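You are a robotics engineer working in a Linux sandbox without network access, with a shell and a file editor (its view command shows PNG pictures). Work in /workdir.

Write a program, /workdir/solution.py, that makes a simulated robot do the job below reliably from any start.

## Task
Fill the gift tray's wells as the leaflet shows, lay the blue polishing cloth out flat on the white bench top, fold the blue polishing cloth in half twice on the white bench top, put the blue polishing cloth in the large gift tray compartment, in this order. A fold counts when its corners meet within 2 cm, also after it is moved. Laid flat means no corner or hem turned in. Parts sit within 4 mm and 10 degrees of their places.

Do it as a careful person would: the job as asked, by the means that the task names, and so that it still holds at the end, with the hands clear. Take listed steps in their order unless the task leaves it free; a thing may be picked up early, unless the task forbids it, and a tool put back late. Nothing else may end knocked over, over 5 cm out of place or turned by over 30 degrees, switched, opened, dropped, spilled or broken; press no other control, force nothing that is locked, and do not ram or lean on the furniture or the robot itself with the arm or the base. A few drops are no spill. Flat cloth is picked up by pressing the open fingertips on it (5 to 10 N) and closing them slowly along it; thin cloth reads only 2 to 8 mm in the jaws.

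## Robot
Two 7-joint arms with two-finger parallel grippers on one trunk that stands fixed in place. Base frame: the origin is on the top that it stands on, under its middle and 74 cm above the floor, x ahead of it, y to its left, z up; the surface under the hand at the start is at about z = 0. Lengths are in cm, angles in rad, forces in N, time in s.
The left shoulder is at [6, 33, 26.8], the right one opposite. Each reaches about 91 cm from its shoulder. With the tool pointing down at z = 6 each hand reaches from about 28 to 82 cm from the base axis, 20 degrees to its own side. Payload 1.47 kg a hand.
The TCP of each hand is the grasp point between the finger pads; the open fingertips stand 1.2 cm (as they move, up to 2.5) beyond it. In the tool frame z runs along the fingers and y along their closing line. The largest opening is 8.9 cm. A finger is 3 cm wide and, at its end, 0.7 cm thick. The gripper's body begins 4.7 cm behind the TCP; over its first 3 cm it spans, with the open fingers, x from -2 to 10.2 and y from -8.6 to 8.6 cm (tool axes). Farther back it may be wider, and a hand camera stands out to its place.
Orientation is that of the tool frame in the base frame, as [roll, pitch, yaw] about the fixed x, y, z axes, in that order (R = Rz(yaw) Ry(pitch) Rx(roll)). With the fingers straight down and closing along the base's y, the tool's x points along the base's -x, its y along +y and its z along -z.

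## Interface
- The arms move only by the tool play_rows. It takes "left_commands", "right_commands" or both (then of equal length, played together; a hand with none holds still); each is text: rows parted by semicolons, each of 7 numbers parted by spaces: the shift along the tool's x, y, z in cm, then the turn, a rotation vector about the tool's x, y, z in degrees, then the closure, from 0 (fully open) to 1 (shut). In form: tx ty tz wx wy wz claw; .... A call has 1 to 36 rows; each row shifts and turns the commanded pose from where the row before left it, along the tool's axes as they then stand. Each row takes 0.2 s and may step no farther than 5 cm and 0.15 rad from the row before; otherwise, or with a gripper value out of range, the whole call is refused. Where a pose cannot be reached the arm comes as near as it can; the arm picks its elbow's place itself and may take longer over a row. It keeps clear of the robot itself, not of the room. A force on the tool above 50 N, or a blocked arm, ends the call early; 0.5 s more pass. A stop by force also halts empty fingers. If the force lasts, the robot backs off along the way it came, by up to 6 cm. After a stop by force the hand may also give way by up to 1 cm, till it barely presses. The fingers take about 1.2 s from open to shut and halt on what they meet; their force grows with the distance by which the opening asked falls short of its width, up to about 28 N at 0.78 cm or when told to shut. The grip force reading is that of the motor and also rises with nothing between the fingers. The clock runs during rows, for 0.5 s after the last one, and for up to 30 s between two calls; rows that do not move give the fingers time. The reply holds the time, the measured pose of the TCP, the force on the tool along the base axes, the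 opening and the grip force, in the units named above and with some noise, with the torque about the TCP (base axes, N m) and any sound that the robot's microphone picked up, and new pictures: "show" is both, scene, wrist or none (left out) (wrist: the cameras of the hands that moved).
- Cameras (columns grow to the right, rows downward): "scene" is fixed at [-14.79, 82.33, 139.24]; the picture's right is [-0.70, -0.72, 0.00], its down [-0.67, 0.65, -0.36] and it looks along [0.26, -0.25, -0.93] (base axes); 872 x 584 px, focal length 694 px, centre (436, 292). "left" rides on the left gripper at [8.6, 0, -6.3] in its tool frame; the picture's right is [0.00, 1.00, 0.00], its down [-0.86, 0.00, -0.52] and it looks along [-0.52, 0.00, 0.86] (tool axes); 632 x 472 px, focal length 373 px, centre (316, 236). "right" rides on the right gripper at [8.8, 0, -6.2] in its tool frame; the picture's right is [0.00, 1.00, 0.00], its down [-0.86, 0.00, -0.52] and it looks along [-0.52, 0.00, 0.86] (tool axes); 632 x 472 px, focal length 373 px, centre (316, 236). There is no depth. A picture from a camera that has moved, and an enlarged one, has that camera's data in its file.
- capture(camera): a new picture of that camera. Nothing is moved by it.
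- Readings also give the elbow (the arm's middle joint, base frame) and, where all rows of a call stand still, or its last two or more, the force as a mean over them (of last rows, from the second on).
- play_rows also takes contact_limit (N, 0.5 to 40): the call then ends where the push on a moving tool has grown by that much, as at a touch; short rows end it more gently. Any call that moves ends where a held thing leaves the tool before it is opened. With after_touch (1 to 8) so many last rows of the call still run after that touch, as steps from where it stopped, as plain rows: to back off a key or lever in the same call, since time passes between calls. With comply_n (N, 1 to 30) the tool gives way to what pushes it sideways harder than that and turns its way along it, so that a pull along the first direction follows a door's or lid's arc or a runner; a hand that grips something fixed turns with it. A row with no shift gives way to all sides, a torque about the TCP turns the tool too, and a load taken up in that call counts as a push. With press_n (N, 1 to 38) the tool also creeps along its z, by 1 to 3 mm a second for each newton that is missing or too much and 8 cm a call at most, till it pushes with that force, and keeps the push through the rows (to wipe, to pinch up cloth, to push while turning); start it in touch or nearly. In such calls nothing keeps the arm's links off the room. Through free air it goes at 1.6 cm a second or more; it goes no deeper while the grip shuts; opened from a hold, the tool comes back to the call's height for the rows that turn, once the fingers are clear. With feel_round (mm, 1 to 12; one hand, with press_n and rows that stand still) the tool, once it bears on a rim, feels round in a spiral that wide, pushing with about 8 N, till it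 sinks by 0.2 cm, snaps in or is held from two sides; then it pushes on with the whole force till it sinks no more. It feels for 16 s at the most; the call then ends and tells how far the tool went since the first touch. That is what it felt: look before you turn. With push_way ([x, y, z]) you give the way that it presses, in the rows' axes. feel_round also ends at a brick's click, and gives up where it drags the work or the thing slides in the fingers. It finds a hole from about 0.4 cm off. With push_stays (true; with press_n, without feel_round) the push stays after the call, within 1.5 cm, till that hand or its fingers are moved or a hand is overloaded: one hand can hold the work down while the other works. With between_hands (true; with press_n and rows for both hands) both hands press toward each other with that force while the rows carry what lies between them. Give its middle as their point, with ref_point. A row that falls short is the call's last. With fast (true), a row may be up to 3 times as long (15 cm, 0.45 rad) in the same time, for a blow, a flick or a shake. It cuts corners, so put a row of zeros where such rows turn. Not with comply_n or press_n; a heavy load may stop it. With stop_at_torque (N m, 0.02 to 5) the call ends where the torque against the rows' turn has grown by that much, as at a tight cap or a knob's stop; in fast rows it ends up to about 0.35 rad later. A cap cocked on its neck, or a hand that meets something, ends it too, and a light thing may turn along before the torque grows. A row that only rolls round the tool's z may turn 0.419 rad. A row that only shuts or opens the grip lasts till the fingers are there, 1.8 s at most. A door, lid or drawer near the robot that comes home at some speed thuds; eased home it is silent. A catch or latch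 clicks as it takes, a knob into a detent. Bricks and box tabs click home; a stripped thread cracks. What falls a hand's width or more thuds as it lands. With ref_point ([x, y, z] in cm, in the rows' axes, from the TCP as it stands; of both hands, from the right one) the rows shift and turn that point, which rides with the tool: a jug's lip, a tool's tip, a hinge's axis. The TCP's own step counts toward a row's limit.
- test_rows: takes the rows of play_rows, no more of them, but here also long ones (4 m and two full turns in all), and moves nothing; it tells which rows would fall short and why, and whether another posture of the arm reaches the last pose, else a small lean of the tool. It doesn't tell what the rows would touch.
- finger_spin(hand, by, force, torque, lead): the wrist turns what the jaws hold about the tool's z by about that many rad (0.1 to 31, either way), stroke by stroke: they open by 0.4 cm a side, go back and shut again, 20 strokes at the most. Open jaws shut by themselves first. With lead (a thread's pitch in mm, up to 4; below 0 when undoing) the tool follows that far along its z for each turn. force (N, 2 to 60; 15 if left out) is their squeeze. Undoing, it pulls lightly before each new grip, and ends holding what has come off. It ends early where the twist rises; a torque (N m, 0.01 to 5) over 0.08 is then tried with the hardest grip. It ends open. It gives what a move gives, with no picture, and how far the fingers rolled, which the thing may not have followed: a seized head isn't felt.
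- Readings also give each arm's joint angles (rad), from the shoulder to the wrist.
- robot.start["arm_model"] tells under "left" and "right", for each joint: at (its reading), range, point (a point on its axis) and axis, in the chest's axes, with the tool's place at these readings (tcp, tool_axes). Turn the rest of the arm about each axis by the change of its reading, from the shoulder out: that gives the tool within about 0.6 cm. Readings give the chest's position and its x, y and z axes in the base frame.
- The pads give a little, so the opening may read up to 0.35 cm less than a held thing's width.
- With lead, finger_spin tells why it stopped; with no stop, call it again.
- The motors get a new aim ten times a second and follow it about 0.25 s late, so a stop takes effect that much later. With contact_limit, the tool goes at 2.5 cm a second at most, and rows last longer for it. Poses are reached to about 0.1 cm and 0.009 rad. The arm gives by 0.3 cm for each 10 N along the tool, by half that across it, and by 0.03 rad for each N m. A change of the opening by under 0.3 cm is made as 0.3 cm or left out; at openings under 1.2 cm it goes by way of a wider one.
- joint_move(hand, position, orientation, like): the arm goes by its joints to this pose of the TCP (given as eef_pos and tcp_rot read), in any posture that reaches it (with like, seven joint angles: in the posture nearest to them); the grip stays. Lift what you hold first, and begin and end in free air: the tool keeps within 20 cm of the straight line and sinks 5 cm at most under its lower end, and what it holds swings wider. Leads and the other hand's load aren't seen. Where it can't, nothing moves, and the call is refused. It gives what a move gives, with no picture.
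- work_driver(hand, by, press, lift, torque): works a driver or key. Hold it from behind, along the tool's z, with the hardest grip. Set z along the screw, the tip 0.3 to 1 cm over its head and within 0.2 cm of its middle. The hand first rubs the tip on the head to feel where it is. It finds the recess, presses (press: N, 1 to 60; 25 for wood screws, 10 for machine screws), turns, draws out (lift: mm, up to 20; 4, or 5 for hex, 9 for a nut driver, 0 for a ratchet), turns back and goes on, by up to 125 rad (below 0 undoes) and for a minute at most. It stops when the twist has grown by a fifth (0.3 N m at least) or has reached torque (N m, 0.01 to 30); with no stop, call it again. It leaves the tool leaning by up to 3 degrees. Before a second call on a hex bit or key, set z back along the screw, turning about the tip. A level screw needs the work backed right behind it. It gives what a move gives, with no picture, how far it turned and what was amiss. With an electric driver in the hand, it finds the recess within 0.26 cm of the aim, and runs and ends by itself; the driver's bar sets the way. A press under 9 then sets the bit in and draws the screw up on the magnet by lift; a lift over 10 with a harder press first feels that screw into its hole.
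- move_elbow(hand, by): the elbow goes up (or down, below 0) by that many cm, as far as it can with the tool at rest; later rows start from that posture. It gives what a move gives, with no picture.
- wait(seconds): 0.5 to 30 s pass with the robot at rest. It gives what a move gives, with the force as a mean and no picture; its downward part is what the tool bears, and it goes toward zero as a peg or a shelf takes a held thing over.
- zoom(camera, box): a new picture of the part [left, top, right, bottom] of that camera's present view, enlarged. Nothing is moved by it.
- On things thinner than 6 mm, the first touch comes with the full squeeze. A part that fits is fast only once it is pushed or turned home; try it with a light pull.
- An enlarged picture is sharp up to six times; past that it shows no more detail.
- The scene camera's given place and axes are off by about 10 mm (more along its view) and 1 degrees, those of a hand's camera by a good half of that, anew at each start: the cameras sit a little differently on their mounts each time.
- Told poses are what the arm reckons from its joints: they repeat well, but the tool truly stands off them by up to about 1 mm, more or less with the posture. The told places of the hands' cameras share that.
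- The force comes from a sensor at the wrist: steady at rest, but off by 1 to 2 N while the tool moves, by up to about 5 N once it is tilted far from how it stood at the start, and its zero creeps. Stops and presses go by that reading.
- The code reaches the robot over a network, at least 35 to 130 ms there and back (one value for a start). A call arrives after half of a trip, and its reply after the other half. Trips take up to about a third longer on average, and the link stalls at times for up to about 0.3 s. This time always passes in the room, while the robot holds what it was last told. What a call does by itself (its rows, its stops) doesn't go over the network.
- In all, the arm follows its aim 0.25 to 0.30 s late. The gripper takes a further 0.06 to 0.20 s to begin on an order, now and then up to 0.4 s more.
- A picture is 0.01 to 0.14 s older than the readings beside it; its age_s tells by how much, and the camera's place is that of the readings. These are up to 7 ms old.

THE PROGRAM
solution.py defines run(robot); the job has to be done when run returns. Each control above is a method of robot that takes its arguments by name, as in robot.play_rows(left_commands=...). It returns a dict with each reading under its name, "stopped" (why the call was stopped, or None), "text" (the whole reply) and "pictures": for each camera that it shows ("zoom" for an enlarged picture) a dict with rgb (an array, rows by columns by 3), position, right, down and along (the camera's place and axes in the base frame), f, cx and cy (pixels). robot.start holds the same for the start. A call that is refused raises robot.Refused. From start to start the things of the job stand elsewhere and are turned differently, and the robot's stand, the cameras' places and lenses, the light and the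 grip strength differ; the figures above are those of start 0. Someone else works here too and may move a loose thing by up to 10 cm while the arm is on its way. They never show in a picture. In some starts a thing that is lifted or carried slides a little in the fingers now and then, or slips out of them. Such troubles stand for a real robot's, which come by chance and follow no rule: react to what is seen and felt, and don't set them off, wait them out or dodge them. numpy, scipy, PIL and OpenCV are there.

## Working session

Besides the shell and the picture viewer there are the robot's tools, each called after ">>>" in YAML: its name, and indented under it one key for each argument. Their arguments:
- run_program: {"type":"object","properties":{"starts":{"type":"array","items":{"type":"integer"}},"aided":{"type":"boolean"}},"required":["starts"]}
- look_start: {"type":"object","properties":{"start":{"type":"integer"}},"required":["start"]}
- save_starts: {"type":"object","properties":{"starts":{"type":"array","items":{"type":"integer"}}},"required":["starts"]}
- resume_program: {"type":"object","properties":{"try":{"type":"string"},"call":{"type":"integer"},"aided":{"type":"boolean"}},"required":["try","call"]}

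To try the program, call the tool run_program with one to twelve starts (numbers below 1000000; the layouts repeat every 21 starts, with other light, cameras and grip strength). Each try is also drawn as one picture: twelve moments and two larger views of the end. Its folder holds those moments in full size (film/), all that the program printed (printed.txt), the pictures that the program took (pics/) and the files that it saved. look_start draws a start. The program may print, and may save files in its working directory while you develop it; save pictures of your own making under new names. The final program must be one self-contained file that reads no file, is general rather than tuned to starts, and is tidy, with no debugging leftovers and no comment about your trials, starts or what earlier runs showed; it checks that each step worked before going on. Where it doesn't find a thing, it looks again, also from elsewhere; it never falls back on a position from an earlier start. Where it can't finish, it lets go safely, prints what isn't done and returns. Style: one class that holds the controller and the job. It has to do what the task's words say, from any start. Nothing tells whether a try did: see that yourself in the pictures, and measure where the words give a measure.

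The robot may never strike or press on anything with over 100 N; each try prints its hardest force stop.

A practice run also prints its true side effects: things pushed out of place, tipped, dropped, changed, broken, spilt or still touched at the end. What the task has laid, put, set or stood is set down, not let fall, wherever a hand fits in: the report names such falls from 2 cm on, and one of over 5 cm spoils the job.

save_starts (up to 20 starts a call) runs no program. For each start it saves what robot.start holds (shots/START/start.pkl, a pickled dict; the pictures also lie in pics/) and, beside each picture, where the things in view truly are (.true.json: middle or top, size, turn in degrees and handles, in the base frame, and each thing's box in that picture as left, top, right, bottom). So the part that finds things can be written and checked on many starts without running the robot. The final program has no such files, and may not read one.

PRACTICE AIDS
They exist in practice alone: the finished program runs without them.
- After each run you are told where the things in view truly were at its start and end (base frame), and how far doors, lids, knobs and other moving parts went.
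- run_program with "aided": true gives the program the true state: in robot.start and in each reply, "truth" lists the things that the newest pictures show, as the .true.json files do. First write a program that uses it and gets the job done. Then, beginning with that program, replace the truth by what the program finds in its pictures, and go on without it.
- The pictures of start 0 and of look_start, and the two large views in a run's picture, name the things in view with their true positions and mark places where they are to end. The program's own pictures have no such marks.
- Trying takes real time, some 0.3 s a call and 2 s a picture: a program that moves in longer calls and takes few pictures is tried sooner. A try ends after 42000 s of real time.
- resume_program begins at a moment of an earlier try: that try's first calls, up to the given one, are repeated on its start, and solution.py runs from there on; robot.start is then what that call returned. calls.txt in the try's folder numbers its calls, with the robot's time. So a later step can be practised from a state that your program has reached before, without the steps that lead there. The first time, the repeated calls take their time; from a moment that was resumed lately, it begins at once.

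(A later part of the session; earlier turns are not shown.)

```bash
cd /workdir && cat src/50_parts.py src/40_look.py
```

```text
    # ------------------------------------------------------------------ filling the wells

    def look_from(self, hand, poses, opening=OPEN):
        """Views from those of the poses that are free."""
        for pose in poses:
            if self.margin({hand: [pose, pose]}) > 0.5:
                self.travel(hand, pose, opening)
                yield self.look(hand)

    def best_way(self, hand, ways, width, ignore=(), costs=0.0, least=-0.3):
        """Of several ways, one that has room and needs little turning of the wrist."""
        margins = np.array([self.margin({hand: way}, width, ignore) for way in ways])
        turns = np.array([abs(way[0][3] - self.pose(hand)[3]) + 10 * length(way[0][4:]) for way in ways])
        best = np.argmax(np.minimum(margins, 1.2) - turns / 800 - costs - 99 * (margins < least))
        if margins[best] < least:
            raise RuntimeError(f"no room for the {hand} hand")
        return ways[best]

    def survey(self, nudge=(0.0, 0.0), opening=OPEN):
        """Look over the bench, and find the leaflet, the tray and the cloth."""
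        poses = [shifted(np.array(pose, float), nudge) for pose in SURVEY_POSES]
        views = list(self.look_from(LEFT, poses, opening))
        leaflet, tray = find_leaflet(views), find_tray(views)
        self.leaflet = self.leaflet if leaflet is None else leaflet
        if tray is not None and (self.tray is None or length((tray - self.tray) * [1, 1, 0.2]) > 1.5):
            self.tray = tray
        if len(self.filled) < len(WELLS):
            self.clutter["cloth"] = max((heap_cylinders(view, view.blue > 0.15, 6.5) for view in views), key=len)
        return views

    def find_bearings(self):
        """Learn where everything stands, and how the left camera sits."""
        self.go_home(RIGHT)
        view = self.look(RIGHT)
        self.clutter["laundry"] = heap_cylinders(view, view.yellow > 0.2, 12.0)
        for nudge in NUDGES:
            views = self.survey(nudge)
            if self.tray is None or self.leaflet is None:
                continue
            wells = self.on_tray([9.6, 0.0])
            sides = [pose_at(wells + 1.5 * toward(yaw), z, yaw) for yaw, z in [(0, 10), (-90, 13), (-250, 13), (-180, 10)]]
            views += self.look_from(LEFT, sides)
            if self.calibrate(views):
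                for view in views:
                    self.take_stock(view)
                return
        raise RuntimeError("the tray and its leaflet weren't found")

    def seek(self, kind):
        """A loose part of this kind; where none is known, look for it anew, from other places each time."""
        fallen = []
        for nudge in [None, *NUDGES, *NUDGES]:
            if fallen:
                self.topple_ring(fallen[0])
                self.go_home(LEFT)
            if nudge is not None:
                views = self.survey(nudge)
                self.loose = []
                for view in views:
                    self.take_stock(view)
                fallen = [xy for view in views if kind == "ring" for xy in self.green_spots(view)]
            for part in self.loose:
                if part.kind == kind:
                    return part
        raise RuntimeError(f"no upright {kind} was found")

    def topple_ring(self, xy):
        """Lay flat a ring that has fallen onto its rim: grip it by its faces, and tilt it past its balance."""
        thickness, stops = PARTS["ring"].height, [(0, 5, 0), (0, 2, 0), (0, 3, 0), (0, 3.2, 1), (0, 2.6, 1), (4.5, 6, 1)]
        for turn in (0, 90, 30, 120, 60, 150):
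            ways = [[tip_pose(xy + out * side, z, yaw, 48 * side if tilted else lean, thickness) for out, z, tilted in stops]
                    for yaw in self.yaws_for(xy, turn)[::2] for side in toward([turn - 90, turn + 90]) for lean in [(0, 0), (-14, 5)]]
            with suppress(RuntimeError):
                above, low, *tilting, away = self.best_way(LEFT, ways, OPEN)
                self.travel(LEFT, above, OPEN)
                self.lower(LEFT, low[2], 3, 0.5)
                self.grip(LEFT, thickness - 0.9, 5)
                if abs(self.width(LEFT) - thickness) < 0.4:
                    self.move(LEFT, *tilting, step=1.0)
                    self.grip(LEFT, thickness + 1.5, 3)
                    return self.move(LEFT, away, step=0.6)
                self.grip(LEFT, OPEN)
                self.move(LEFT, above)

    def yaws_for(self, xy, turn):
        """The yaws at which the left hand can take a round part, or a square one with this heading."""
        yaws = np.arange(0, 360, 15) if turn is None else turn + np.arange(0, 360, 90)
        return [self.unwound(LEFT, pose_at(xy, 0, yaw))[3] for yaw in yaws]

    def way_onto(self, part, opening):
        """From where the camera sees the part well, down to the grasp; askew only where there is no other room."""
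        shape = PARTS[part.kind]

        def way(yaw, beyond, lean, last):
            return [tip_pose(part.xy + ahead * toward(yaw), part.floor + GRASP_HEIGHT + up, yaw, np.multiply(share, lean), shape.width)
                    for ahead, up, share in [(beyond, CARRY_LIFT, 1), (0, CARRY_LIFT, 1), (0, 1.5, max(last, 0.7)), (0, 0, last)]]

        yaws, outward = self.yaws_for(part.xy, part.turn), unit(part.xy - SHOULDER[LEFT][:2])
        square = [way(yaw, beyond, lean, 0) for yaw in yaws
                  for beyond, lean in [(2, (0, 0)), (0, (0, -8)), (0, (-12, 5)), (0, (-25, 5))]]
        if part.turn is not None:
            yaws = yaws + self.yaws_for(part.xy, part.turn - 18) + self.yaws_for(part.xy, part.turn + 18)
        askew = [way(yaw, 0, lean, 0.7) for yaw in yaws for lean in (16 * outward, -16 * outward)]
        costs = np.repeat([0.0, 1.1], [len(square), len(askew)])
        return self.best_way(LEFT, square + askew, opening, ["tray"] * (part.floor > 0), costs)

    def held_place(self, view, hold):
        """How far ahead of the fingers' middle the held part is, by its near edge; None if that isn't seen."""
        pose, shape, capped = self.pose(LEFT), PARTS[hold.kind], hold.kind == "phial"
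        z, radius = (shape.rest if capped else shape.profile)[0]
        ahead = np.arange(-1.0, 1.0, 0.01)
        strip = pose[:2] + turned(np.dstack(np.meshgrid(ahead - radius, np.linspace(-0.2, 0.2, 9))), pose[3])
        colour, level = part_colour(view, hold.kind)
        shade = sample(view, np.clip(colour / level, 0.5, 1.2), at_height(strip, pose[2] - hold.drop + z)).mean(0)
        rise = np.convolve(np.gradient(shade), np.bartlett(21), "same") * (-1 if capped else 1)
        first = np.argmax(rise > 0.6 * rise.max())
        return ahead[rise[:first + 25].argmax()] if rise.max() > 0.15 else None

    def approach(self, kind, opening):
        """Go above a part of this kind and see it from there. Gives the part and the way down, if it is still there."""
        known = self.seek(kind)
        self.loose = [part for part in self.loose if part is not known]
        way = np.array(self.way_onto(known, opening))
        self.travel(LEFT, way[0], opening)
        for part in self.take_stock(self.look(LEFT)):
            turn = wrap(part.turn - known.turn, 90) if part.kind == kind == "brooch" else 0.0
            if part.kind == kind and length(part.xy - known.xy) < 0.6 and abs(turn) < 6:
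                return part, way[1:] + pose_at(part.xy - known.xy, 0, turn)
        return None, None

    def pick_up(self, kind):
        """Grip a part of this kind and lift it. Gives how it is held, or None if that didn't work."""
        width = PARTS[kind].width
        part, way = self.approach(kind, width + 1.5)
        if part is None:
            return None
        self.move(LEFT, way[0])
        if not self.play({LEFT: self.steps(way, 0.5, 4)}, contact_limit=4):
            self.move(LEFT, way[-1])
            self.grip(LEFT, width - 0.9, 3)
            view, pose = self.look(LEFT), self.pose(LEFT)
            hold = SimpleNamespace(kind=kind, drop=pose[2] - part.floor, ahead=(part.xy - pose[:2]) @ toward(pose[3]),
                                   turn=None if part.turn is None else pose[3] - wrap(part.turn - self.tray[2], 90))
            hold.seen = self.held_place(view, hold)
            hold.leeway = 0.38 if part.floor > 0 else 0.2  # gold mirrors the tray's lining, which shifts the edge seen
            hold.square = (length(pose[4:]) < 2 and self.width(LEFT) < width + 0.1
                           and hold.seen is not None and abs(hold.seen - hold.ahead) < 0.6)
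            if self.width(LEFT) > width - 0.5:
                self.loose = [other for other in self.loose if other is not part]
                self.load[LEFT] = [[7, *(width / 2 - 0.5) * toward(angle), hold.drop - 0.5, 0.5] for angle in range(0, 360, 60)]
                if not self.play({LEFT: self.steps(way[::-1], 1.5, 5)}):
                    return hold
        self.load[LEFT] = []
        self.grip(LEFT, width + 1.5)
        self.move(LEFT, way[0], step=1.5)
        return None

    def carry(self, goal):
        """Travel with a part in the left hand. Tells whether it is still there."""
        width = self.width(LEFT)
        stopped = self.play({LEFT: self.steps([self.pose(LEFT), *self.route(LEFT, goal, width)], 3.0)})
        return not stopped and self.width(LEFT) > width - 0.4

    def lower(self, hand, z, force, step=0.2):
        """Go down to the height z. Tells whether the hand touched something on the way."""
        pose = self.pose(hand)
        return self.play({hand: self.steps([pose, raised(pose, z)], step)}, contact_limit=force)

    def let_go(self, hold):
        self.load[LEFT] = []
        self.grip(LEFT, PARTS[hold.kind].width + 0.5)
        self.move(LEFT, raised(self.pose(LEFT), max(self.pose(LEFT)[2], hold.drop + CARRY_LIFT + 0.5)), step=1.5)

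    def set_aside(self, hold):
        """Stand a badly held part in the empty compartment, to take it anew from there."""
        place = self.on_tray(COMPARTMENT + [2.0, 0.0])
        if self.carry(self.unwound(LEFT, pose_at(place, hold.drop + CARRY_LIFT, self.pose(LEFT)[3]))):
            self.lower(LEFT, hold.drop + TRAY_FLOOR - 0.2, 3, 0.3)

    def insert(self, well, hold):
        """Lower the held part into its well, feeling for the opening if it meets the rim."""
        yaw, seat = self.pose(LEFT)[3], hold.drop + TRAY_FLOOR
        if hold.turn is not None:
            yaw += wrap(self.tray[2] - yaw, 90)
        for miss in [(0, 0), *(0.13 * toward(np.array([0, 180, 60, 240, 120, 300])))]:
            over = pose_at(self.on_tray(well.xy) + turned(np.subtract(miss, [hold.ahead, 0]), yaw), hold.drop + FOAM_TOP + 0.4, yaw)
            self.move(LEFT, raised(over, max(over[2], self.pose(LEFT)[2])), over, step=1.2)
            self.move(LEFT, over)
            self.lower(LEFT, seat - 0.3, 2.5, 0.12)
            if self.pose(LEFT)[2] < seat + 0.6:
                if self.pose(LEFT)[2] > seat + 0.15:
                    self.lower(LEFT, seat - 0.1, 5, 0.1)
                return True
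            self.move(LEFT, over)
        self.move(LEFT, raised(over, hold.drop + CARRY_LIFT))
        return False

    def has_slid(self, view, hold):
        place = self.held_place(view, hold)
        return place is None or abs(place - hold.seen) > hold.leeway

    def deliver(self, well, hold):
        """Carry the held part to its well and seat it, or else set it down safely."""
        for _ in range(3 if hold.square else 0):
            xy = self.on_tray(well.xy)
            yaws = self.yaws_for(xy, None if hold.turn is None else self.tray[2])
            ways = [[pose_at(xy + ahead * toward(yaw), hold.drop + up, yaw)
                     for ahead, up in [(2.5, CARRY_LIFT), (0, CARRY_LIFT), (0, TRAY_FLOOR)]] for yaw in yaws]
            twists = 0 if hold.turn is None else abs(wrap(np.array(yaws) - hold.turn))
            lookout = self.best_way(LEFT, ways, self.width(LEFT) + 0.6, ["tray"], twists / 300)[0]
            if not self.carry(lookout):
                break
            view = self.look(LEFT)
            if self.track_tray(view, well):
                if not self.has_slid(view, hold) and self.insert(well, hold):
                    self.let_go(hold)
                    self.move(LEFT, raised(lookout, 11.0))
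                    return
                break
            self.survey(opening=None)
        if self.width(LEFT) > PARTS[hold.kind].width - 0.6:
            self.set_aside(hold)
        self.let_go(hold)

    def fill_wells(self):
        for index, well in enumerate(WELLS):
            for _ in range(8):
                if index in self.filled:
                    break
                self.go_home(LEFT)
                hold = self.pick_up(well.kind)
                if hold:
                    self.deliver(well, hold)
                    self.take_stock(self.look(LEFT))
            if index not in self.filled:
                raise RuntimeError(f"the {well.kind} couldn't be seated")

    # ------------------------------------------------------------------ seeing

    def view_of(self, hand, picture):
        """A picture's camera, its colour contrasts and the pixels that the fingers leave clear."""
        image = cv2.GaussianBlur(picture["rgb"].astype(np.float32), (0, 0), 0.8)
        grey = image.min(2)
        white = self.white.setdefault(hand, np.median(image[grey > np.percentile(grey, 60)], 0))
        r, g, b = (image * white.mean() / white).transpose(2, 0, 1)
        view = SimpleNamespace(
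            origin=np.array(picture["position"]), axes=np.array([picture[key] for key in ("right", "down", "along")]).T,
            focal=picture["f"], centre=np.array([picture["cx"], picture["cy"]]), mount=self.mount[hand],
            red=contrast(r, g), yellow=contrast(g, b), blue=contrast(b, r), light=g / np.percentile(grey, 85))
        pose, half, tip = self.pose(hand), self.width(hand) / 2, fingertip(self.width(hand))
        fingers = np.zeros(grey.shape, np.uint8)
        for side in (-1, 1):
            box = [[x, side * (half + y), tip - z] for x in (-1.7, 1.7) for y, z in [(-0.3, -0.3), (1.2, -0.3), (-0.3, 7), (3.5, 6)]]
            corners = to_pixels(view, pose[:3] + box @ axes_of(pose).T)
            cv2.fillConvexPoly(fingers, cv2.convexHull(corners.astype(np.int32)), 1)
        view.clear = fingers == 0
        return view

    def look(self, hand):
        self.rest()
        return self.view_of(hand, self.robot.capture(camera=hand)["pictures"][hand])

    def calibrate(self, views):
        """Find how the left camera sits on its mount, and the tray, from the wells seen from all sides."""
        sightings = well_sightings(views, self.tray, WELLS)
        if len({id(view) for view, _, _ in sightings}) < 4:
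            return False
        fit = robust_fit(lambda x: np.r_[well_errors(sightings, x[:3], x[3:]), 0.05 * x[3:]], np.r_[self.tray, np.zeros(7)])
        if np.percentile(abs(fit.fun), 80) > 0.1:
            return False
        self.tray, self.mount[LEFT][:] = fit.x[:3], fit.x[3:]
        return True

    def track_tray(self, view, well):
        """Set the tray's place right by an empty well. Tells whether that was seen about where it should be."""
        sightings = well_sightings([view], self.tray, [well])
        if not sightings:
            return False
        fit = robust_fit(lambda xy: well_errors(sightings, np.r_[xy, self.tray[2]]), self.tray[:2])
        if np.percentile(abs(fit.fun), 80) > 0.1 or length(fit.x - self.tray[:2]) > 1.5:
            return False
        self.tray[:2] = fit.x
        return True

    def floor_at(self, xy):
        """The height that a part at this place stands on."""
        local = turned(xy - self.tray[:2], -self.tray[2])
        return TRAY_FLOOR if (abs(local) < TRAY_HALF).all() else 0.0

    def in_sight(self, view, xy):
        """Whether this is a place on the bench that neither the leaflet nor the room hides from the view."""
        return xy[0] > FRONT_EDGE_X and self.room_distance(np.linspace([*xy, 2.2], view.origin, 30)).min() > 0.3

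    def green_spots(self, view):
        """The places on the bare bench at which a view shows a ring's green band."""
        bands = [to_level(view, pixels, 2.5) for pixels in outlines(view, np.minimum(-view.red, view.yellow), 0.12, convex=True)]
        spots = [band.mean(0) for band in bands if 4 < area(band) < 25]
        return [xy for xy in spots if self.in_sight(view, xy) and self.floor_at(xy) == 0]

    def parts_in(self, view, kinds):
        """The upright parts of these kinds that a view shows, on the bench or the tray."""
        found = []
        for kind in kinds:
            shape = PARTS[kind]
            for pixels in outlines(view, *part_colour(view, kind), convex=kind != "phial"):
                flat = to_level(view, pixels, 2.2)
                xy = flat.mean(0)
                if not (self.in_sight(view, xy) and 0.12 < area(flat) / shape.width ** 2 < 2.0 and stands_out(view, kind, pixels)):
                    continue
                z = self.floor_at(xy)
                fit = robust_fit(lambda place: part_errors(view, shape, pixels, place, z), xy)
                error = np.percentile(abs(fit.fun), 75)
                if error < 0.13 + 0.001 * length([*xy, 2.2] - view.origin):
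                    turn = brooch_heading(view, fit.x, z) if kind == "brooch" else None
                    found.append(SimpleNamespace(kind=kind, xy=fit.x, floor=z, turn=turn))
        return found

    def take_stock(self, view):
        """Note the parts in view as seated or loose. Gives the loose ones."""
        fresh = []
        for part in self.parts_in(view, {well.kind for index, well in enumerate(WELLS) if index not in self.filled}):
            seats = {index for index, well in enumerate(WELLS)
                     if well.kind == part.kind and length(self.on_tray(well.xy) - part.xy) < 0.45}
            self.filled |= seats
            if all(length(self.on_tray(WELLS[index].xy) - part.xy) > 2.0 for index in self.filled):
                fresh.append(part)
        # A glint of gold on a larger part can pass for a thimble.
        larger = [part for part in fresh + self.loose if part.kind != "thimble"]
        fresh = [part for part in fresh if part.kind != "thimble" or all(length(part.xy - other.xy) > 2.4 for other in larger)]
        self.loose = fresh + [old for old in self.loose if all(length(old.xy - new.xy) > 2.0 for new in fresh)]
        return fresh
```

```bash
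cd /workdir && for s in 69 67 71 63 65; do echo == $s; grep -hE 'RELAY|TIP post|TIP pre|SHORT' runs/101_start$s/log.txt | cut -c1-150; done
```

```text
== 69
TIP pre l c2 w 4.64 in 2.4 lat -2.9 z 0.0
TIP post l c2 w 0.24 in 1.0 lat -3.0 z 0.0
TIP pre r c0 w 4.83 in -1.4 lat -0.3 z 0.1
TIP post r c0 w 0.19 in -0.0 lat -0.3 z 0.4
TIP pre l c3 w 4.56 in -1.3 lat -0.1 z 0.2
TIP post l c3 w 0.19 in 0.0 lat -0.1 z 0.7
TIP pre l c3 w 4.64 in -1.3 lat 2.3 z 0.2
TIP post l c3 w 0.24 in -0.1 lat 1.6 z 1.5
TIP pre r c1 w 4.81 in -1.0 lat -0.0 z 0.6
TIP post r c1 w 0.24 in -0.0 lat -0.1 z 0.9
TIP pre l c2 w 4.56 in -1.3 lat -0.2 z 0.1
TIP post l c2 w 0.19 in -0.0 lat -0.2 z 0.1
RELAY 3.3 0.6 0.5
TIP pre l c3 w 4.56 in -0.6 lat 0.4 z 0.4
TIP pre r c0 w 4.59 in -0.6 lat 0.2 z 0.8
TIP post l c3 w 0.24 in -0.1 lat 0.1 z 0.7
TIP post r c0 w 0.19 in -0.1 lat 0.6 z 1.1
SHORT c3 0.8 z0.4 | c0 0.2 z0.1 | c1 0.8 z0.4 | c2 0.4 z0.1
RELAY 3.3 0.5 0.9
TIP pre l c2 w 4.59 in -1.0 lat 0.0 z 0.2
TIP pre r c1 w 4.56 in -0.5 lat 0.0 z 0.7
TIP post l c2 w 0.19 in -0.0 lat -0.0 z 0.1
TIP post r c1 w 0.24 in 0.0 lat -0.1 z 1.0
SHORT c2 0.0 z1.0 | c1 0.4 z0.8 | c0 0.2 z0.1 | c3 1.0 z0.7
RELAY 3.3 1.1 0.5
TIP pre l c3 w 4.59 in -0.0 lat -0.0 z 0.8
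TIP pre r c0 w 4.64 in -0.9 lat 0.0 z 0.1
TIP post l c3 w 0.19 in -0.1 lat 0.1 z 0.9
TIP post r c0 w 0.24 in -0.1 lat 0.1 z 0.1
SHORT c3 0.8 z0.3 | c0 0.1 z0.6 | c1 0.2 z0.6 | c2 -0.1 z0.1
RELAY 3.3 0.5 0.6
TIP pre l c2 w 4.59 in -0.9 lat -0.1 z 0.1
TIP pre r c1 w 4.56 in -0.5 lat 0.2 z 0.6
TIP post l c2 w 0.19 in -0.1 lat 0.0 z 0.1
TIP post r c1 w 0.24 in -0.0 lat 0.1 z 0.8
SHORT c2 0.5 z0.9 | c1 0.3 z0.8 | c0 0.1 z0.1 | c3 0.9 z0.9
RELAY 3.3 1.0 0.6
TIP pre l c3 w 4.59 in -0.0 lat -0.1 z 0.8
TIP pre r c0 w 4.64 in -0.9 lat 0.1 z 0.1
TIP post l c3 w 0.24 in -0.0 lat -0.1 z 0.9
TIP post r c0 w 0.19 in -0.0 lat 0.4 z 0.0
SHORT c3 0.5 z0.8 | c0 -0.1 z0.3 | c1 0.7 z0.4 | c2 0.4 z0.1
RELAY 3.3 0.6 1.1
TIP pre l c2 w 4.59 in -0.7 lat 0.1 z 0.1
TIP pre r c1 w 4.64 in -0.3 lat 0.2 z 0.7
TIP post l c2 w 0.19 in -0.1 lat 0.1 z 0.1
TIP post r c1 w 0.24 in -0.0 lat 0.2 z 0.9
SHORT c2 -0.0 z0.8 | c1 0.3 z0.7 | c0 0.0 z0.1 | c3 0.5 z0.3
== 67
TIP pre l c2 w 4.60 in 2.3 lat -2.7 z 0.1
TIP post l c2 w 0.25 in 0.8 lat -3.0 z 0.0
TIP pre r c0 w 4.81 in -0.7 lat 0.3 z 0.1
TIP post r c0 w 0.08 in 0.0 lat 0.1 z 0.2
TIP pre r c0 w 5.47 in -0.8 lat 0.1 z 0.7
TIP post r c0 w 0.21 in 0.0 lat 0.2 z 2.4
TIP pre l c3 w 4.60 in 0.6 lat -1.0 z 2.1
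TIP post l c3 w 0.21 in 0.1 lat -1.5 z 2.3
SHORT c3 1.0 z0.1 | c0 2.7 z4.0 | c1 1.2 z1.1 | c2 0.9 z0.1
RELAY 4.3 0.2 0.7
TIP pre l c2 w 5.57 in -1.5 lat 0.0 z 0.1
TIP pre r c1 w 5.60 in -0.6 lat 0.1 z 1.1
TIP post l c2 w 0.21 in -0.0 lat 0.1 z 0.4
TIP post r c1 w 0.25 in -0.0 lat 0.6 z 1.3
SHORT c2 0.0 z0.7 | c1 1.2 z0.3 | c0 -0.3 z0.1 | c3 0.7 z1.4
RELAY 4.3 0.4 0.3
TIP pre l c3 w 5.57 in 0.2 lat -0.0 z 2.4
TIP pre r c0 w 5.64 in -1.5 lat -0.2 z 0.1
TIP post l c3 w 0.21 in 0.0 lat -0.3 z 2.3
TIP post r c0 w 0.25 in -0.1 lat -0.8 z 0.1
SHORT c3 0.3 z0.1 | c0 -0.0 z0.9 | c1 1.6 z1.0 | c2 0.2 z0.1
RELAY 4.3 0.4 1.1
TIP pre l c2 w 5.60 in -1.4 lat -0.0 z 0.1
TIP pre r c1 w 5.57 in 0.2 lat -0.5 z 1.0
TIP post l c2 w 0.25 in -0.0 lat 0.1 z 0.1
TIP post r c1 w 0.25 in -0.1 lat 0.1 z 1.9
SHORT c2 -0.0 z0.6 | c1 0.3 z0.3 | c0 0.0 z0.1 | c3 0.6 z0.5
RELAY 4.3 0.4 0.3
TIP pre l c3 w 5.60 in -1.2 lat -0.1 z 0.6
TIP pre r c0 w 5.64 in -1.3 lat -0.2 z 0.1
TIP post l c3 w 0.21 in -0.0 lat -0.1 z 1.9
TIP post r c0 w 0.21 in -0.1 lat -0.1 z 0.1
SHORT c3 0.5 z0.4 | c0 -0.1 z0.8 | c1 0.7 z0.9 | c2 0.2 z0.1
RELAY 4.3 0.3 0.6
TIP pre l c2 w 5.57 in -1.3 lat 0.1 z 0.1
TIP pre r c1 w 5.64 in -0.7 lat 0.2 z 1.0
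TIP post l c2 w 0.25 in -0.0 lat 0.1 z 0.4
TIP post r c1 w 0.21 in -0.0 lat 0.6 z 1.7
SHORT c2 -0.0 z0.6 | c1 0.4 z0.7 | c0 0.7 z0.1 | c3 4.0 z0.4
RELAY 4.3 1.1 0.6
TIP pre l c3 w 5.60 in 2.1 lat 0.6 z 0.2
TIP pre r c0 w 5.60 in -1.3 lat -0.1 z 0.1
TIP post l c3 w 0.25 in -0.0 lat -1.6 z 0.2
TIP post r c0 w 0.25 in -0.0 lat -0.1 z 0.4
SHORT c3 1.4 z1.3 | c0 0.3 z0.9 | c1 0.8 z1.2 | c2 -0.1 z0.1
== 71
TIP pre l c2 w 4.65 in 2.2 lat -2.9 z 0.1
TIP post l c2 w 0.25 in 1.0 lat -3.0 z 0.1
TIP pre r c0 w 4.80 in -2.3 lat -0.9 z 0.1
TIP post r c0 w 0.20 in -0.1 lat -0.8 z 0.2
TIP pre l c3 w 4.60 in -1.2 lat -0.2 z 0.3
TIP post l c3 w 0.25 in -0.0 lat -0.2 z 0.7
RELAY 4.3 0.1 0.4
TIP pre l c2 w 5.60 in -1.8 lat 0.2 z 0.1
TIP pre r c1 w 5.55 in -1.4 lat 0.0 z 0.1
TIP post l c2 w 0.20 in -0.1 lat 0.0 z 0.1
TIP post r c1 w 0.25 in -0.1 lat 0.0 z 0.2
SHORT c2 -0.2 z0.7 | c1 0.5 z1.3 | c0 0.7 z0.2 | c3 1.2 z0.7
RELAY 4.3 1.1 0.2
TIP pre l c3 w 5.60 in -0.3 lat -0.2 z 0.7
TIP pre r c0 w 5.55 in -2.4 lat -1.3 z 0.5
TIP post l c3 w 0.20 in -0.1 lat -0.2 z 0.8
TIP post r c0 w 0.20 in 0.1 lat 1.3 z 1.9
SHORT c3 0.2 z0.7 | c0 -0.4 z0.1 | c1 0.7 z0.1 | c2 -0.0 z0.1
RELAY 4.3 0.3 0.8
TIP pre l c2 w 5.60 in -1.5 lat -0.1 z 0.1
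TIP pre r c1 w 5.55 in -0.9 lat 0.1 z 0.1
TIP post l c2 w 0.15 in 0.0 lat -0.0 z 0.1
TIP post r c1 w 0.20 in -0.0 lat 0.1 z 0.1
SHORT c2 0.3 z0.7 | c1 0.8 z1.3 | c0 -0.1 z0.8 | c3 0.3 z0.6
RELAY 4.3 0.5 0.0
TIP pre l c3 w 5.60 in -1.0 lat -0.1 z 0.6
TIP pre r c0 w 5.65 in -1.6 lat -0.1 z 0.8
TIP post l c3 w 0.20 in 0.0 lat -0.2 z 0.7
TIP post r c0 w 0.20 in -0.0 lat -0.1 z 0.4
SHORT c3 0.1 z0.9 | c0 0.0 z0.2 | c1 0.5 z0.1 | c2 0.3 z0.1
RELAY 4.3 0.3 0.9
TIP pre l c2 w 5.55 in -1.4 lat -0.0 z 0.1
TIP pre r c1 w 5.60 in -0.7 lat -0.2 z 0.1
TIP post l c2 w 0.15 in -0.0 lat -0.1 z 0.1
TIP post r c1 w 0.25 in -0.0 lat 0.1 z 0.1
SHORT c2 -0.1 z0.6 | c1 0.7 z1.4 | c0 0.1 z0.6 | c3 0.3 z0.5
RELAY 4.3 0.6 0.2
TIP pre l c3 w 5.55 in -1.0 lat -0.0 z 0.5
TIP pre r c0 w 5.65 in -1.3 lat -0.2 z 0.6
TIP post l c3 w 0.25 in -0.0 lat -0.1 z 0.7
TIP post r c0 w 0.20 in 0.0 lat -0.2 z 0.5
SHORT c3 0.4 z0.4 | c0 -0.1 z0.1 | c1 0.5 z0.1 | c2 0.1 z0.1
== 63
TIP pre l c2 w 4.59 in 2.1 lat -2.7 z 0.1
TIP post l c2 w 0.24 in 0.9 lat -2.9 z 0.0
TIP pre r c0 w 4.79 in -2.0 lat -0.5 z 0.1
TIP post r c0 w 0.17 in 0.0 lat -0.4 z 0.1
TIP pre l c3 w 4.62 in -1.1 lat -0.1 z 1.1
TIP post l c3 w 0.24 in -0.1 lat -0.0 z 1.6
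SHORT c3 0.4 z0.1 | c0 1.7 z2.4 | c1 0.1 z0.3 | c2 0.5 z0.1
RELAY 2.2 0.3 0.3
TIP pre l c2 w 3.54 in -0.5 lat -0.2 z 0.1
TIP pre r c1 w 3.47 in -0.3 lat -0.1 z 0.3
TIP post l c2 w 0.00 in -0.0 lat -0.1 z 0.0
TIP post r c1 w 0.17 in -0.0 lat -0.1 z 0.9
SHORT c3 0.3 z0.1 | c0 1.3 z1.9 | c1 0.6 z0.9 | c2 1.5 z0.2
RELAY 2.2 0.4 0.6
TIP pre l c2 w 3.47 in -0.2 lat -0.1 z 0.1
TIP pre r c1 w 3.54 in 0.2 lat -0.0 z 0.9
TIP post l c2 w 0.00 in -0.0 lat -0.0 z 0.0
TIP post r c1 w 0.17 in -0.0 lat -0.1 z 1.5
SHORT c3 0.3 z0.1 | c0 0.8 z0.8 | c1 0.7 z0.9 | c2 1.3 z0.1
RELAY 2.2 0.4 0.5
TIP pre l c2 w 3.54 in -0.3 lat -0.1 z 0.1
TIP pre r c1 w 3.43 in -0.1 lat -0.0 z 0.9
TIP post l c2 w 0.00 in -0.3 lat -0.0 z 0.0
TIP post r c1 w 0.17 in -0.1 lat 0.0 z 1.5
SHORT c3 0.3 z0.1 | c0 0.6 z0.3 | c1 0.7 z0.9 | c2 0.8 z0.1
RELAY 2.2 0.1 0.5
TIP pre l c2 w 3.54 in -0.6 lat -0.1 z 0.1
TIP pre r c1 w 3.47 in -0.0 lat 0.1 z 0.9
TIP post l c2 w 0.00 in -0.9 lat -0.0 z 0.0
TIP post r c1 w 0.17 in -0.0 lat 0.1 z 1.5
SHORT c3 0.3 z0.1 | c0 0.6 z0.3 | c1 0.6 z0.9 | c2 0.7 z0.1
RELAY 2.2 0.1 0.5
TIP pre l c2 w 3.43 in -0.6 lat -0.0 z 0.1
TIP pre r c1 w 3.47 in 0.0 lat -0.2 z 0.9
TIP post l c2 w 0.00 in -0.3 lat -0.1 z 0.0
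TIP post r c1 w 0.17 in -0.1 lat -0.2 z 1.5
SHORT c3 0.2 z0.1 | c0 0.6 z0.3 | c1 0.6 z0.9 | c2 0.7 z0.1
RELAY 2.2 0.1 0.5
TIP pre l c2 w 3.54 in -0.5 lat -0.1 z 0.1
TIP pre r c1 w 3.47 in 0.1 lat -0.1 z 0.9
TIP post l c2 w 0.00 in -0.8 lat -0.1 z 0.0
TIP post r c1 w 0.17 in 0.0 lat -0.1 z 1.5
SHORT c3 0.2 z0.1 | c0 0.6 z0.3 | c1 0.6 z0.9 | c2 0.6 z0.1
== 65
TIP pre l c2 w 4.56 in 2.4 lat -2.7 z 0.1
TIP post l c2 w 0.24 in 1.0 lat -2.9 z 0.0
TIP pre r c0 w 4.84 in -2.0 lat -0.6 z 0.1
TIP post r c0 w 0.16 in -0.0 lat 0.0 z 1.1
TIP pre l c3 w 4.68 in -1.2 lat -2.6 z 2.4
TIP post l c3 w 0.20 in -0.2 lat -2.7 z 3.3
RELAY 2.2 0.1 0.4
TIP pre l c2 w 3.48 in -0.6 lat -0.2 z 0.1
TIP pre r c1 w 3.48 in -0.4 lat 0.1 z 0.1
TIP post l c2 w 0.00 in -0.4 lat 0.1 z 0.0
TIP post r c1 w 0.20 in -0.0 lat 0.1 z 0.0
RELAY 2.2 -0.0 0.5
TIP pre l c2 w 3.48 in -0.7 lat 0.0 z 0.1
TIP pre r c1 w 3.52 in -0.1 lat -0.1 z 0.1
TIP post l c2 w 0.00 in -0.1 lat 0.0 z 0.0
TIP post r c1 w 0.16 in -0.0 lat -0.1 z 0.1
RELAY 2.2 0.3 0.5
TIP pre l c2 w 3.52 in -0.4 lat -0.2 z 0.1
TIP pre r c1 w 3.48 in -0.2 lat -0.0 z 0.1
TIP post l c2 w 0.04 in -0.2 lat -0.1 z 0.0
TIP post r c1 w 0.16 in -0.0 lat -0.1 z 0.1
RELAY 2.2 0.3 0.5
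TIP pre l c2 w 3.48 in -0.3 lat 0.1 z 0.1
TIP pre r c1 w 3.44 in -0.1 lat -0.2 z 0.1
TIP post l c2 w 0.00 in -0.1 lat 0.0 z 0.0
TIP post r c1 w 0.16 in -0.1 lat -0.2 z 0.1
RELAY 2.2 0.3 0.5
TIP pre l c2 w 3.52 in -0.5 lat 0.0 z 0.1
TIP pre r c1 w 3.52 in -0.2 lat 0.1 z 0.1
TIP post l c2 w 0.16 in -0.2 lat 0.1 z 0.0
TIP post r c1 w 0.16 in -0.1 lat 0.0 z 0.1
TIP pre l c1 w 4.60 in 0.1 lat -0.7 z 2.1
TIP post l c1 w 0.20 in -0.1 lat -0.1 z 2.8
TIP pre r c3 w 4.75 in 5.9 lat -4.8 z 0.1
TIP post r c3 w 0.29 in 3.4 lat -4.8 z 0.1
TIP pre l c2 w 4.63 in -1.1 lat -0.1 z 0.1
TIP post l c2 w 0.20 in -0.0 lat -0.1 z 0.6
RELAY 2.2 0.6 0.1
TIP pre l c1 w 3.52 in 0.1 lat -0.6 z 0.1
TIP pre r c0 w 3.52 in -0.6 lat 0.1 z 0.3
TIP post l c1 w 0.16 in -0.0 lat -0.5 z 0.1
TIP post r c0 w 0.16 in -0.1 lat 0.0 z 0.3
SHORT c1 0.2 z1.0 | c0 -0.4 z0.1 | c3 1.1 z0.1 | c2 0.5 z0.1
```

```bash
cd /workdir && cat dev/su.py && cat dev/e39.py && python3 dev/su.py '100_start72' | cut -c1-260
```

```text
import glob,re,sys
for f in sorted(glob.glob(f'/workdir/runs/{sys.argv[1]}/log.txt'),key=lambda d:int(d.split('start')[-1][:-8])):
    out=['== '+f.split('/')[-2][9:]]; n=0; last=''; 
    for l in open(f):
        if l.startswith('#'):
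            n=l.split()[0]
            for k,t in (('draw_out','OPEN'),('lay_again','LAY')):
                if k in l and t not in out[-1:]: out.append(t)
            last=l
        if l.startswith('FRAME') and 'see_folded' not in last:
            a=float(l.split()[2]); v=lambda k:[float(x) for x in re.search(k+r' \[([^\]]*)\]',l)[1].split()] if k in l else []
            if a>0.8: out.append('[%s %.2f m%.1f k%s s%s]'%(n,a,min(v('sides')),l.split('skew ')[1].split()[0],l.split('stray ')[1].split()[0]))
            else: out.append('[%s %.2f]'%(n,a))
        if l.startswith('SMOOTH'): out.append('%s:%s'%tuple(l.split()[1:]))
        if l.startswith('UNCURL'): out.append('U')
        if l.startswith('CORNER'): w=l.split(); out.append('%s(%.1f,%s%s)'%({'45':'FL','-45':'FR','135':'NL','-135':'NR'}.get(w[1],w[1]),float(w[3]),w[5],'|%s %s,%s'%(w[6],w[8],w[12]) if len(w)>6 else ''))
        if 'fold_' in l and l.startswith('#') and 'FOLD' not in out: out.append('FOLD')
        if '!!' in l and 'OOR' not in l and '!! stopped in row' not in l: out.append('<'+l.strip()[3:].replace('run>','').replace('work>','').replace('RAISE ','').replace('no room for the','NR').replace('>best_way','').replace('spread_cloth>','').replace('; the commanded pose is now the measured one','')[:80]+'>')
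    s=' '.join(out)
    if 'FOLD' in s: a,b=s.split('FOLD'); s=a+'FOLD'+re.sub(r' \[#\d+ 0\.(4[89]|5[0-3]|2[4-7])\]','',b)
    print(s)
_fw = GiftPacker.fill_wells
GiftPacker.fill_wells = lambda j: (_fw(j), LOG('FILLED', j.filled))
_fl = GiftPacker.fold_lengthwise
GiftPacker.fold_lengthwise = lambda j, f: (short(j, f), _fl(j, f))
@guarded
def run(robot):
    s, j = begin(robot); j.clutter = {}
    trace('hang', 'bite'); watch('fold_lengthwise>steer', 'fold_across>slip_off', 'fold_across>steer', 'lay_in_tray>move')
    j.work(); print('DONE')
== 72 OPEN LAY [#250 0.99 m26.8 k1.3 s1.9] FL(0.1,-0.1|c2 0.1,0.1) FR(0.8,0.8|c1 0.8,0.9) U FR(1.1,0.3|c1 1.2,0.2) LAY [#306 1.01 m28.7 k0.3 s1.9] FL(1.7,0.1|c3 3.2,2.7) 45:1.7 <NR left hand sharpen>_smooth>stroke_out>stroke> FR(-0.0,-0.1|c0 0.0,0.2) LAY [#352
```

```bash
cd /workdir && cat dev/dbg.py && cat src/30_core.py
```

```text
import pickle as _pk, time as _tm, sys as _sys, traceback as _tb
np.set_printoptions(precision=2, suppress=True, linewidth=200)
_log = open('log.txt', 'w')
def LOG(*a): print(*a, file=_log, flush=True)
class Spy:
    def __init__(s, robot):
        s.r = robot; s.start = robot.start; s.Refused = robot.Refused; s.n = 0; s.st = dict(robot.start); s.truth = robot.start.get('truth'); s.t0 = _tm.time(); s.job = None
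    def __getattr__(s, name):
        f = getattr(s.r, name)
        def call(**k):
            who = '>'.join(x.name for x in _tb.extract_stack()[-7:-1] if x.name not in ('g', 'play', 'follow', 'run', '<module>', 'main', '_run_module_as_main', '_run_code', '<lambda>', '<listcomp>'))
            if _tm.time()-s.t0 > CAP: raise TimeoutError('cap')
            r = f(**k); s.n += 1
            s.truth = r.get('truth', s.truth)
            if name in ('capture', 'zoom'):
                pic = list(r['pictures'].values())[0]
                _pk.dump({**{a: b for a, b in pic.items() if a != 'rgb'}, 'cam': k['camera'], 'truth': s.truth, 'who': who, 'job': {a: b for a, b in vars(s.job).items() if a not in ('robot', 'now')} if s.job else None,
                          'png': cv2.imencode('.png', pic['rgb'])[1], 'st': {a: b for a, b in s.st.items() if a not in ('pictures', 'truth')}}, open(f'c{s.n:03d}.pkl', 'wb'))
                LOG(f'#{s.n} cap {k["camera"]} {who}')
                if 'see_cloth' in who: s.cloth()
            else:
                s.st.update(r)
                hands = [h for h in ('left', 'right') if h+'_commands' in k or k.get('hand') == h]
                for h in hands:
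                    LOG(f"#{s.n} [{_tm.time()-s.t0:.0f}s t={s.st['t']:.0f}] {who} {h[0]} {pose_of(s.st[h+'_eef_pos'], Rotation.from_euler('xyz', s.st[h+'_tcp_rot']).as_matrix())} z={s.st[h+'_eef_pos'][2]} F={np.array(s.st[h+'_contact_force'])} M={np.array(s.st[h+'_moment'])*100} w={s.st[h+"_width"]},g={s.st[h+'_grip_force']} q3,7={s.st[h+'_joint angles'][2]:.1f},{s.st[h+'_joint angles'][6]:.1f}")
                for h in hands if s.job else []:
                    a = sweep(h, s.st[h+'_joint angles'], [pose_of(s.st[h+'_eef_pos'], Rotation.from_euler('xyz', s.st[h+'_tcp_rot']).as_matrix())], 1, [])
                    d = (box_distance(a.centres, *SILL)-a.radii).min()
                    if d < 0.35: LOG('    !! NEAR SILL %.2f' % d, h, who[-30:])
                for l in r['text'].split('\n'):
                    if not l.startswith(('t:', 'left_', 'right_', 'chest', 'head pan', 'stops so', 'hardest', 'truth')) and ('joints allow' not in l or 'out of reach' in l) and 'push on the' not in l and 'as much as was asked' not in l: LOG('    !!', l.replace("out of reach, approached as far as the arm can", "OOR")[:250])
            return r
        return call
    def things(s, name): return [t for t in s.truth or [] if name in t['name']]
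    def cloth(s):
        for t in s.things('polishing cloth'): LOG('CLOTH', t['own_corners'], 'open', t['lies_open'], 'top', t['top_z']); return np.array(t['own_corners'])
def begin(robot):
    spy = Spy(robot); j = GiftPacker(spy); spy.job = j
    for h in SHOULDER:
        if robot.start[h+'_grip_force'] > 5: j.opening[h] = 0.0
    j.clutter['shirt'] = [(20, -8, 11, 11)]
    return spy, j
def trace(*names):
    def wrapm(name):
        f = getattr(GiftPacker, name)
        def g(*a, **k):
            r = f(*a, **k)
            def fmt(v):
                if isinstance(v, SimpleNamespace): return '{'+' '.join(f'{a}={fmt(b)}' for a, b in vars(v).items() if np.size(b) < 13)+'}'
                if isinstance(v, (list, tuple)): return '['+' '.join(map(fmt, v))+']'
                return f'{v:.2f}' if isinstance(v, (float, np.floating)) else str(v).replace('\n', '')
            LOG('   =', name, fmt(r), a[0].tray if name in ('track_tray', 'calibrate') else '')
            return r
        setattr(GiftPacker, name, g)
    for n in names: wrapm(n)
def guarded(f):
    def run(robot):
        try: f(robot)
        except Exception as e: LOG('FAIL', _tb.format_exc()); print('FAIL', repr(e))
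    return run
def snap(*names):
    def wrapm(name):
        f = getattr(GiftPacker, name)
        def g(j, hands, *a, **k):
            r = f(j, hands, *a, **k)
            for h in hands: j.robot.capture(camera=h)
            return r
        setattr(GiftPacker, name, g)
    for n in names: wrapm(n)
def watch(*names):
    play = GiftPacker.play
    def g(j, paths, *a, **k):
        r = play(j, paths, *a, **k); st = [x.name for x in _tb.extract_stack()]
        if any(all(p in st for p in n.split('>')) for n in names) and 'travel' not in st and 'touch_down' not in st:
            for h in paths: j.robot.capture(camera=h)
            j.robot.cloth()
        return r
    g.__code__ = g.__code__.replace(co_name='g'); GiftPacker.play = g
_fo = frame_of
def frame_of(cloth, *a):
    f = _fo(cloth, *a)
    if hasattr(cloth, 'told'): return f
    cloth.told = 1; LOG('FRAME area %.2f' % (cloth.area/28.7**2), 'mid', f.middle, 'h %.0f' % f.heading, 'sides', f.sides, 'skew %.1f stray %.1f' % (f.skew, f.stray), 'blunt', length(cloth.outline-f.corners[:,None]).min(1)); return f
class suppress:
    def __init__(s, *e): s.e = e
    def __enter__(s): pass
    def __exit__(s, t, e, tb):
        if t and issubclass(t, s.e): return True
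def short(j, f):
    C = j.robot.cloth(); out = []
    for c in f.corners:
        i = length(C[:,:2]-c).argmin(); out.append('c%d %.1f z%.1f' % (i, (c-C[i,:2]) @ unit(c-f.middle), C[i,2]))
    LOG('SHORT', ' | '.join(out))
class RuntimeError(RuntimeError):
    def __init__(s, *a): super().__init__(*a); LOG('    !! RAISE', *a, '>'.join(x.name for x in _tb.extract_stack()[-6:-1] if x.name != 'g'))
_sm = GiftPacker.stroke_out
def _smooth(j, h, flaw): LOG('SMOOTH %d %.1f' % (round(wrap(flaw.inward+180-LANE[2])/45)*45, flaw.lack)); _sm(j, h, flaw)
GiftPacker.stroke_out = _smooth
_sc = GiftPacker.see_corner
def _seec(j, c):
    r = _sc(j, c); C = j.robot.cloth(); t = ''
    if C is not None: i = length(C[:,:2]-r.xy).argmin(); d = turned(C[i,:2]-r.xy, -r.inward); t = 'c%d in %.1f lat %.1f z %.1f' % (i, *d, C[i,2])
    LOG('CORNER %d lack %.2f h %.1f' % (round(wrap(c.inward+180-LANE[2])/45)*45, r.lack, r.height), t); return r
GiftPacker.see_corner = _seec
_uc = GiftPacker.uncurl
def _unc(j, c): LOG('UNCURL'); _uc(j, c)
GiftPacker.uncurl = _unc
_ft = find_tray
def find_tray(v): r = _ft(v); LOG('TRAY', r); return r
CAP = 9000


class GiftPacker:
    """The two-arm controller and the job. A step that can't go on raises RuntimeError."""

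    def __init__(self, robot):
        self.robot = robot
        self.now = dict(robot.start)
        self.opening = {hand: self.now[hand + "_width"] for hand in SHOULDER}
        self.mount = {hand: np.zeros(7) for hand in SHOULDER}
        self.load = {hand: [] for hand in SHOULDER}
        self.white = {}
        self.tray = None
        self.leaflet = None
        self.clutter = {}
        self.loose = []
        self.filled = set()
        self.done = 0
        self.tolerances = iter(FLAT_TOLERANCES)
        self.random = np.random.default_rng(0)

    # ------------------------------------------------------------------ motion

    def pose(self, hand):
        """The measured pose, its yaw counted the way the last joint is wound."""
        axes = Rotation.from_euler("xyz", self.now[hand + "_tcp_rot"]).as_matrix()
        pose = pose_of(self.now[hand + "_eef_pos"], axes)
        spin = np.degrees(self.now[hand + "_joint angles"][6]) * (1 if hand == LEFT else -1)
        near = heading(pose[:2] - SHOULDER[hand][:2]) - 180 + spin
        pose[3] = near + wrap(pose[3] - near)
        return pose

    def width(self, hand):
        return self.now[hand + "_width"]

    def twist(self, hand):
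        """How far the upper arm is twisted, in rad."""
        return abs(self.now[hand + "_joint angles"][2])

    @staticmethod
    def unwound(hand, pose):
        """The same pose with the yaw that lies within the last joint's range."""
        middle = heading(pose[:2] - SHOULDER[hand][:2]) - 180
        return pose_at(pose, pose[2], middle + wrap(pose[3] - middle), pose[4:])

    @staticmethod
    def steps(waypoints, step=4.0, turn=7.5):
        """Poses along straight legs, the first left out. A waypoint may hold a pose per hand."""
        poses = []
        for a, b in zip(waypoints, waypoints[1:]):
            change = np.asarray(b) - a
            count = max(1, np.ceil(length(change[..., :3]).max() / step), np.ceil(length(change[..., 3:]).max() / turn))
            poses.extend(np.linspace(a, b, int(count) + 1)[1:])
        return np.array(poses)

    def room_distance(self, points):
        """Distance from points to the furniture, the robot's columns and the things on the bench."""
        flat = points[..., :2]
        gaps = [BACK_WALL_X - points[..., 0], SIDE_WALL_Y - points[..., 1], box_distance(points, *SILL) - 0.5,
                length(flat) - 4.5]
        girth = np.interp(points[..., 2], [2, 4, 7, 15], [6.8, 5.8, 5.8, 7.3])
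        gaps += [np.maximum(length(flat - shoulder[:2]) - girth, points[..., 2] - 30) for shoulder in SHOULDER.values()]
        if self.leaflet is not None:
            local = turned(flat - self.leaflet[:2], -self.leaflet[2])
            face = 0.454 * points[..., 2] - 0.891 * local[..., 0]
            beyond = np.stack([face, abs(local[..., 1]) - 21.0, points[..., 2] - 26.5], -1)
            gaps.append(box_distance(beyond, -1e3, 0) - 0.3)
        return np.min(gaps, 0)

    def clutter_distance(self, points, ignore=()):
        """Distance from points to the tray and to the loose things, each a set of upright cylinders."""
        gaps = [np.full(points.shape[:-1], 99.0)]
        if self.tray is not None and "tray" not in ignore:
            local = np.dstack([turned(points[..., :2] - self.tray[:2], -self.tray[2]), points[..., 2]])
            gaps.append(box_distance(local, [*-TRAY_HALF, -9], [*TRAY_HALF, TRAY_RIM]))
        upright = [(part.kind, part.xy, part.floor) for part in self.loose if "parts" not in ignore]
        upright += [(WELLS[index].kind, self.on_tray(WELLS[index].xy), TRAY_FLOOR) for index in self.filled]
        cylinders = [[*xy, PARTS[kind].width * (0.62 if kind == "brooch" else 0.5), floor + PARTS[kind].height]
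                     for kind, xy, floor in upright]
        cylinders += [row for name, rows in self.clutter.items() if name not in ignore for row in rows]
        if cylinders:
            x, y, radius, height = np.transpose(cylinders)
            low = points[..., 2] < height.max() + 8
            near = points[low][:, None]
            distance = np.maximum(length(near[..., :2] - np.c_[x, y]) - radius, near[..., 2] - height)
            gaps[0][low] = distance.min(1)
        return np.min(gaps, 0)

    def on_tray(self, local):
        return self.tray[:2] + turned(local, self.tray[2])

    def margins(self, paths, width=None, ignore=()):
        """The room that the arms have at each pose of their paths; below zero it can't be taken."""
        arms = {hand: sweep(hand, self.now[hand + "_joint angles"], paths.get(hand, [self.pose(hand)]),
                            width if width and hand in paths else self.width(hand), self.load[hand]) for hand in SHOULDER}
        left, right = arms.values()
        apart = length(left.centres[:, :, None] - right.centres[:, None]) - left.radii[:, None] - right.radii
        gaps = [apart.min((1, 2))]
        for arm in map(arms.get, paths):
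            distance = np.minimum(self.room_distance(arm.centres), self.clutter_distance(arm.centres, ignore))
            sill = (box_distance(arm.centres, *SILL) - arm.radii - 0.5).min(1)
            gaps += [arm.room, (distance - arm.radii).min(1), 3 * sill]
        return np.min(gaps, 0)

    def margin(self, ways, width=None, ignore=()):
        """The least room along each hand's waypoints, not counting the way to the first."""
        waypoints = np.stack(list(ways.values()), 1)
        lead = self.steps([np.array([self.pose(hand) for hand in ways]), waypoints[0]], 8.0, 25.0)
        poses = np.array([*lead, *self.steps(waypoints, 1.5)])
        return self.margins(dict(zip(ways, poses.swapaxes(0, 1))), width, ignore)[len(lead) - 1:].min()

    def play(self, paths, openings=None, **options):
        """Run the hands through equally many poses. Tells whether the rows were stopped."""
        rows = {}
        for hand, poses in paths.items():
            poses = np.vstack([self.pose(hand), poses])
            axes = axes_of(poses)
            shifts = np.einsum("nij,ni->nj", axes[:-1], np.diff(poses[:, :3], axis=0))
            turns = Rotation.from_matrix(axes[:-1].transpose(0, 2, 1) @ axes[1:]).as_rotvec(degrees=True)
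            asked = np.broadcast_to(self.opening[hand] if openings is None else openings, len(shifts))
            self.opening[hand] = asked[-1]
            table = np.c_[shifts, turns, np.clip(1 - asked / OPEN, 0, 1)]
            rows[hand + "_commands"] = [" ".join(f"{value:.4f}" for value in row) for row in table]
        for first in range(0, len(shifts), 36):
            commands = {key: ";".join(lines[first:first + 36]) for key, lines in rows.items()}
            self.now.update(self.robot.play_rows(**commands, **options))
            if self.now["stopped"]:
                return True
        return False

    def follow(self, paths, openings=None):
        """Play paths that should meet nothing, and check that the hands arrived. Cloth may drop off open fingers."""
        while self.play(paths, openings):
            if "left the tool" not in self.now["stopped"] or any(self.load[hand] or self.opening[hand] == 0 for hand in paths):
                raise RuntimeError(self.now["stopped"])
            passed = sum(length(np.array(poses) - self.pose(hand)) for hand, poses in paths.items()).argmin()
            paths = {hand: poses[passed:] for hand, poses in paths.items()}
        for hand, poses in paths.items():
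            if length(self.pose(hand)[:3] - poses[-1][:3]) > 1.5:
                raise RuntimeError(f"the {hand} hand fell short of its goal")

    def move(self, hand, *waypoints, step=3.0, opening=None):
        self.follow({hand: self.steps([self.pose(hand), *waypoints], step)}, opening)

    def grip(self, hand, opening, rows=1, **options):
        openings = np.linspace(self.opening[hand], opening, rows + 1)[1:]
        self.play({hand: np.tile(self.pose(hand), (rows, 1))}, openings, **options)

    def rest(self, seconds=0.5):
        self.now.update(self.robot.wait(seconds=seconds))

    def route(self, hand, goal, width, ignore=()):
        """Waypoints through free air: the plainest way if it is clear, else one bent until it is."""
        start, base = self.pose(hand), SHOULDER[hand][:2]

        def rated(vias):
            margins = self.margins({hand: self.steps([start, start, *vias, goal], 1.5)}, width, ignore)
            ramp = 0.12 * np.arange(len(margins)) - 0.4
            wanted = np.minimum(1.2, np.minimum(margins[0] + ramp, max(margins[-1], 0.3) + ramp[::-1]))
            return SimpleNamespace(vias=vias, lack=(np.maximum(wanted - margins, 0) ** 2).sum(),
                                   passable=margins.min() > min(-0.3, margins[0] - 0.2, max(margins[-1], -0.7) - 0.1))

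        bearing = (heading(start[:2] - base) + heading(goal[:2] - base)) / 2
        hub = base + 29.0 * toward(bearing) if hand == LEFT else [28.0, (start[1] + goal[1]) / 2]
        aside = turned(unit(goal[:2] - start[:2]), 90)
        plain = [[]] + [[shifted((start + goal) / 2, by * aside)] for by in (5, -5, 10, -10)]
        for z in sorted({max(start[2], goal[2], floor) for floor in (0.0, 14.0, 22.0, 30.0)}):
            plain += [[raised(start, z), raised(goal, z)],
                      [raised(start, z), pose_at(hub, z, (start[3] + goal[3]) / 2), raised(goal, z)]]
        plain += [[raised(start, max(start[2], 12)), pose_at(hub, 18, (start[3] + goal[3]) / 2), raised(goal, max(goal[2], 12))]]
        best = None
        for option in map(rated, plain):
            if best is None or option.lack < best.lack:
                best = option
            if best.lack < 0.05:
                break
        for _ in range(400):
            if best.lack < 0.05:
                break
            vias = np.array(best.vias) if len(best.vias) else np.linspace(start, goal, 5)[1:-1]
            vias[self.random.integers(len(vias))] += self.random.normal(0, [2, 2, 2.5, 10, 6, 6]) * self.random.uniform(0.3, 1.5)
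            vias[:, 2] = np.maximum(vias[:, 2], min(start[2], goal[2]))
            best = min(best, rated(vias), key=lambda option: option.lack)
        if not best.passable:
            raise RuntimeError(f"no clear way for the {hand} hand")
        return [*best.vias, goal]

    def travel(self, hand, goal, opening=None, ignore=(), step=4.5):
        way = self.route(hand, goal, self.width(hand) if opening is None else opening, ignore)
        self.move(hand, *way, step=step, opening=opening)

    def go_home(self, hand):
        """Go to the waiting place and there undo the twist that the upper arm has gathered."""
        home = HOME[hand]
        if length(self.pose(hand) - home) > 1.5:
            self.travel(hand, home)
        if self.twist(hand) > 0.2:
            joints = [np.radians(heading(home[:2] - SHOULDER[hand][:2])) * JOINT_SENSE[hand][0], -0.3, 0.0, 2.3, 0.0, 1.1, 0.0]
            self.now.update(self.robot.joint_move(
                hand=hand, position=home[:3].tolist(), orientation=Rotation.from_matrix(axes_of(home)).as_euler("xyz").tolist(),
                like=sweep(hand, joints, np.tile(home, (3, 1)), OPEN, []).joints.tolist()))
```

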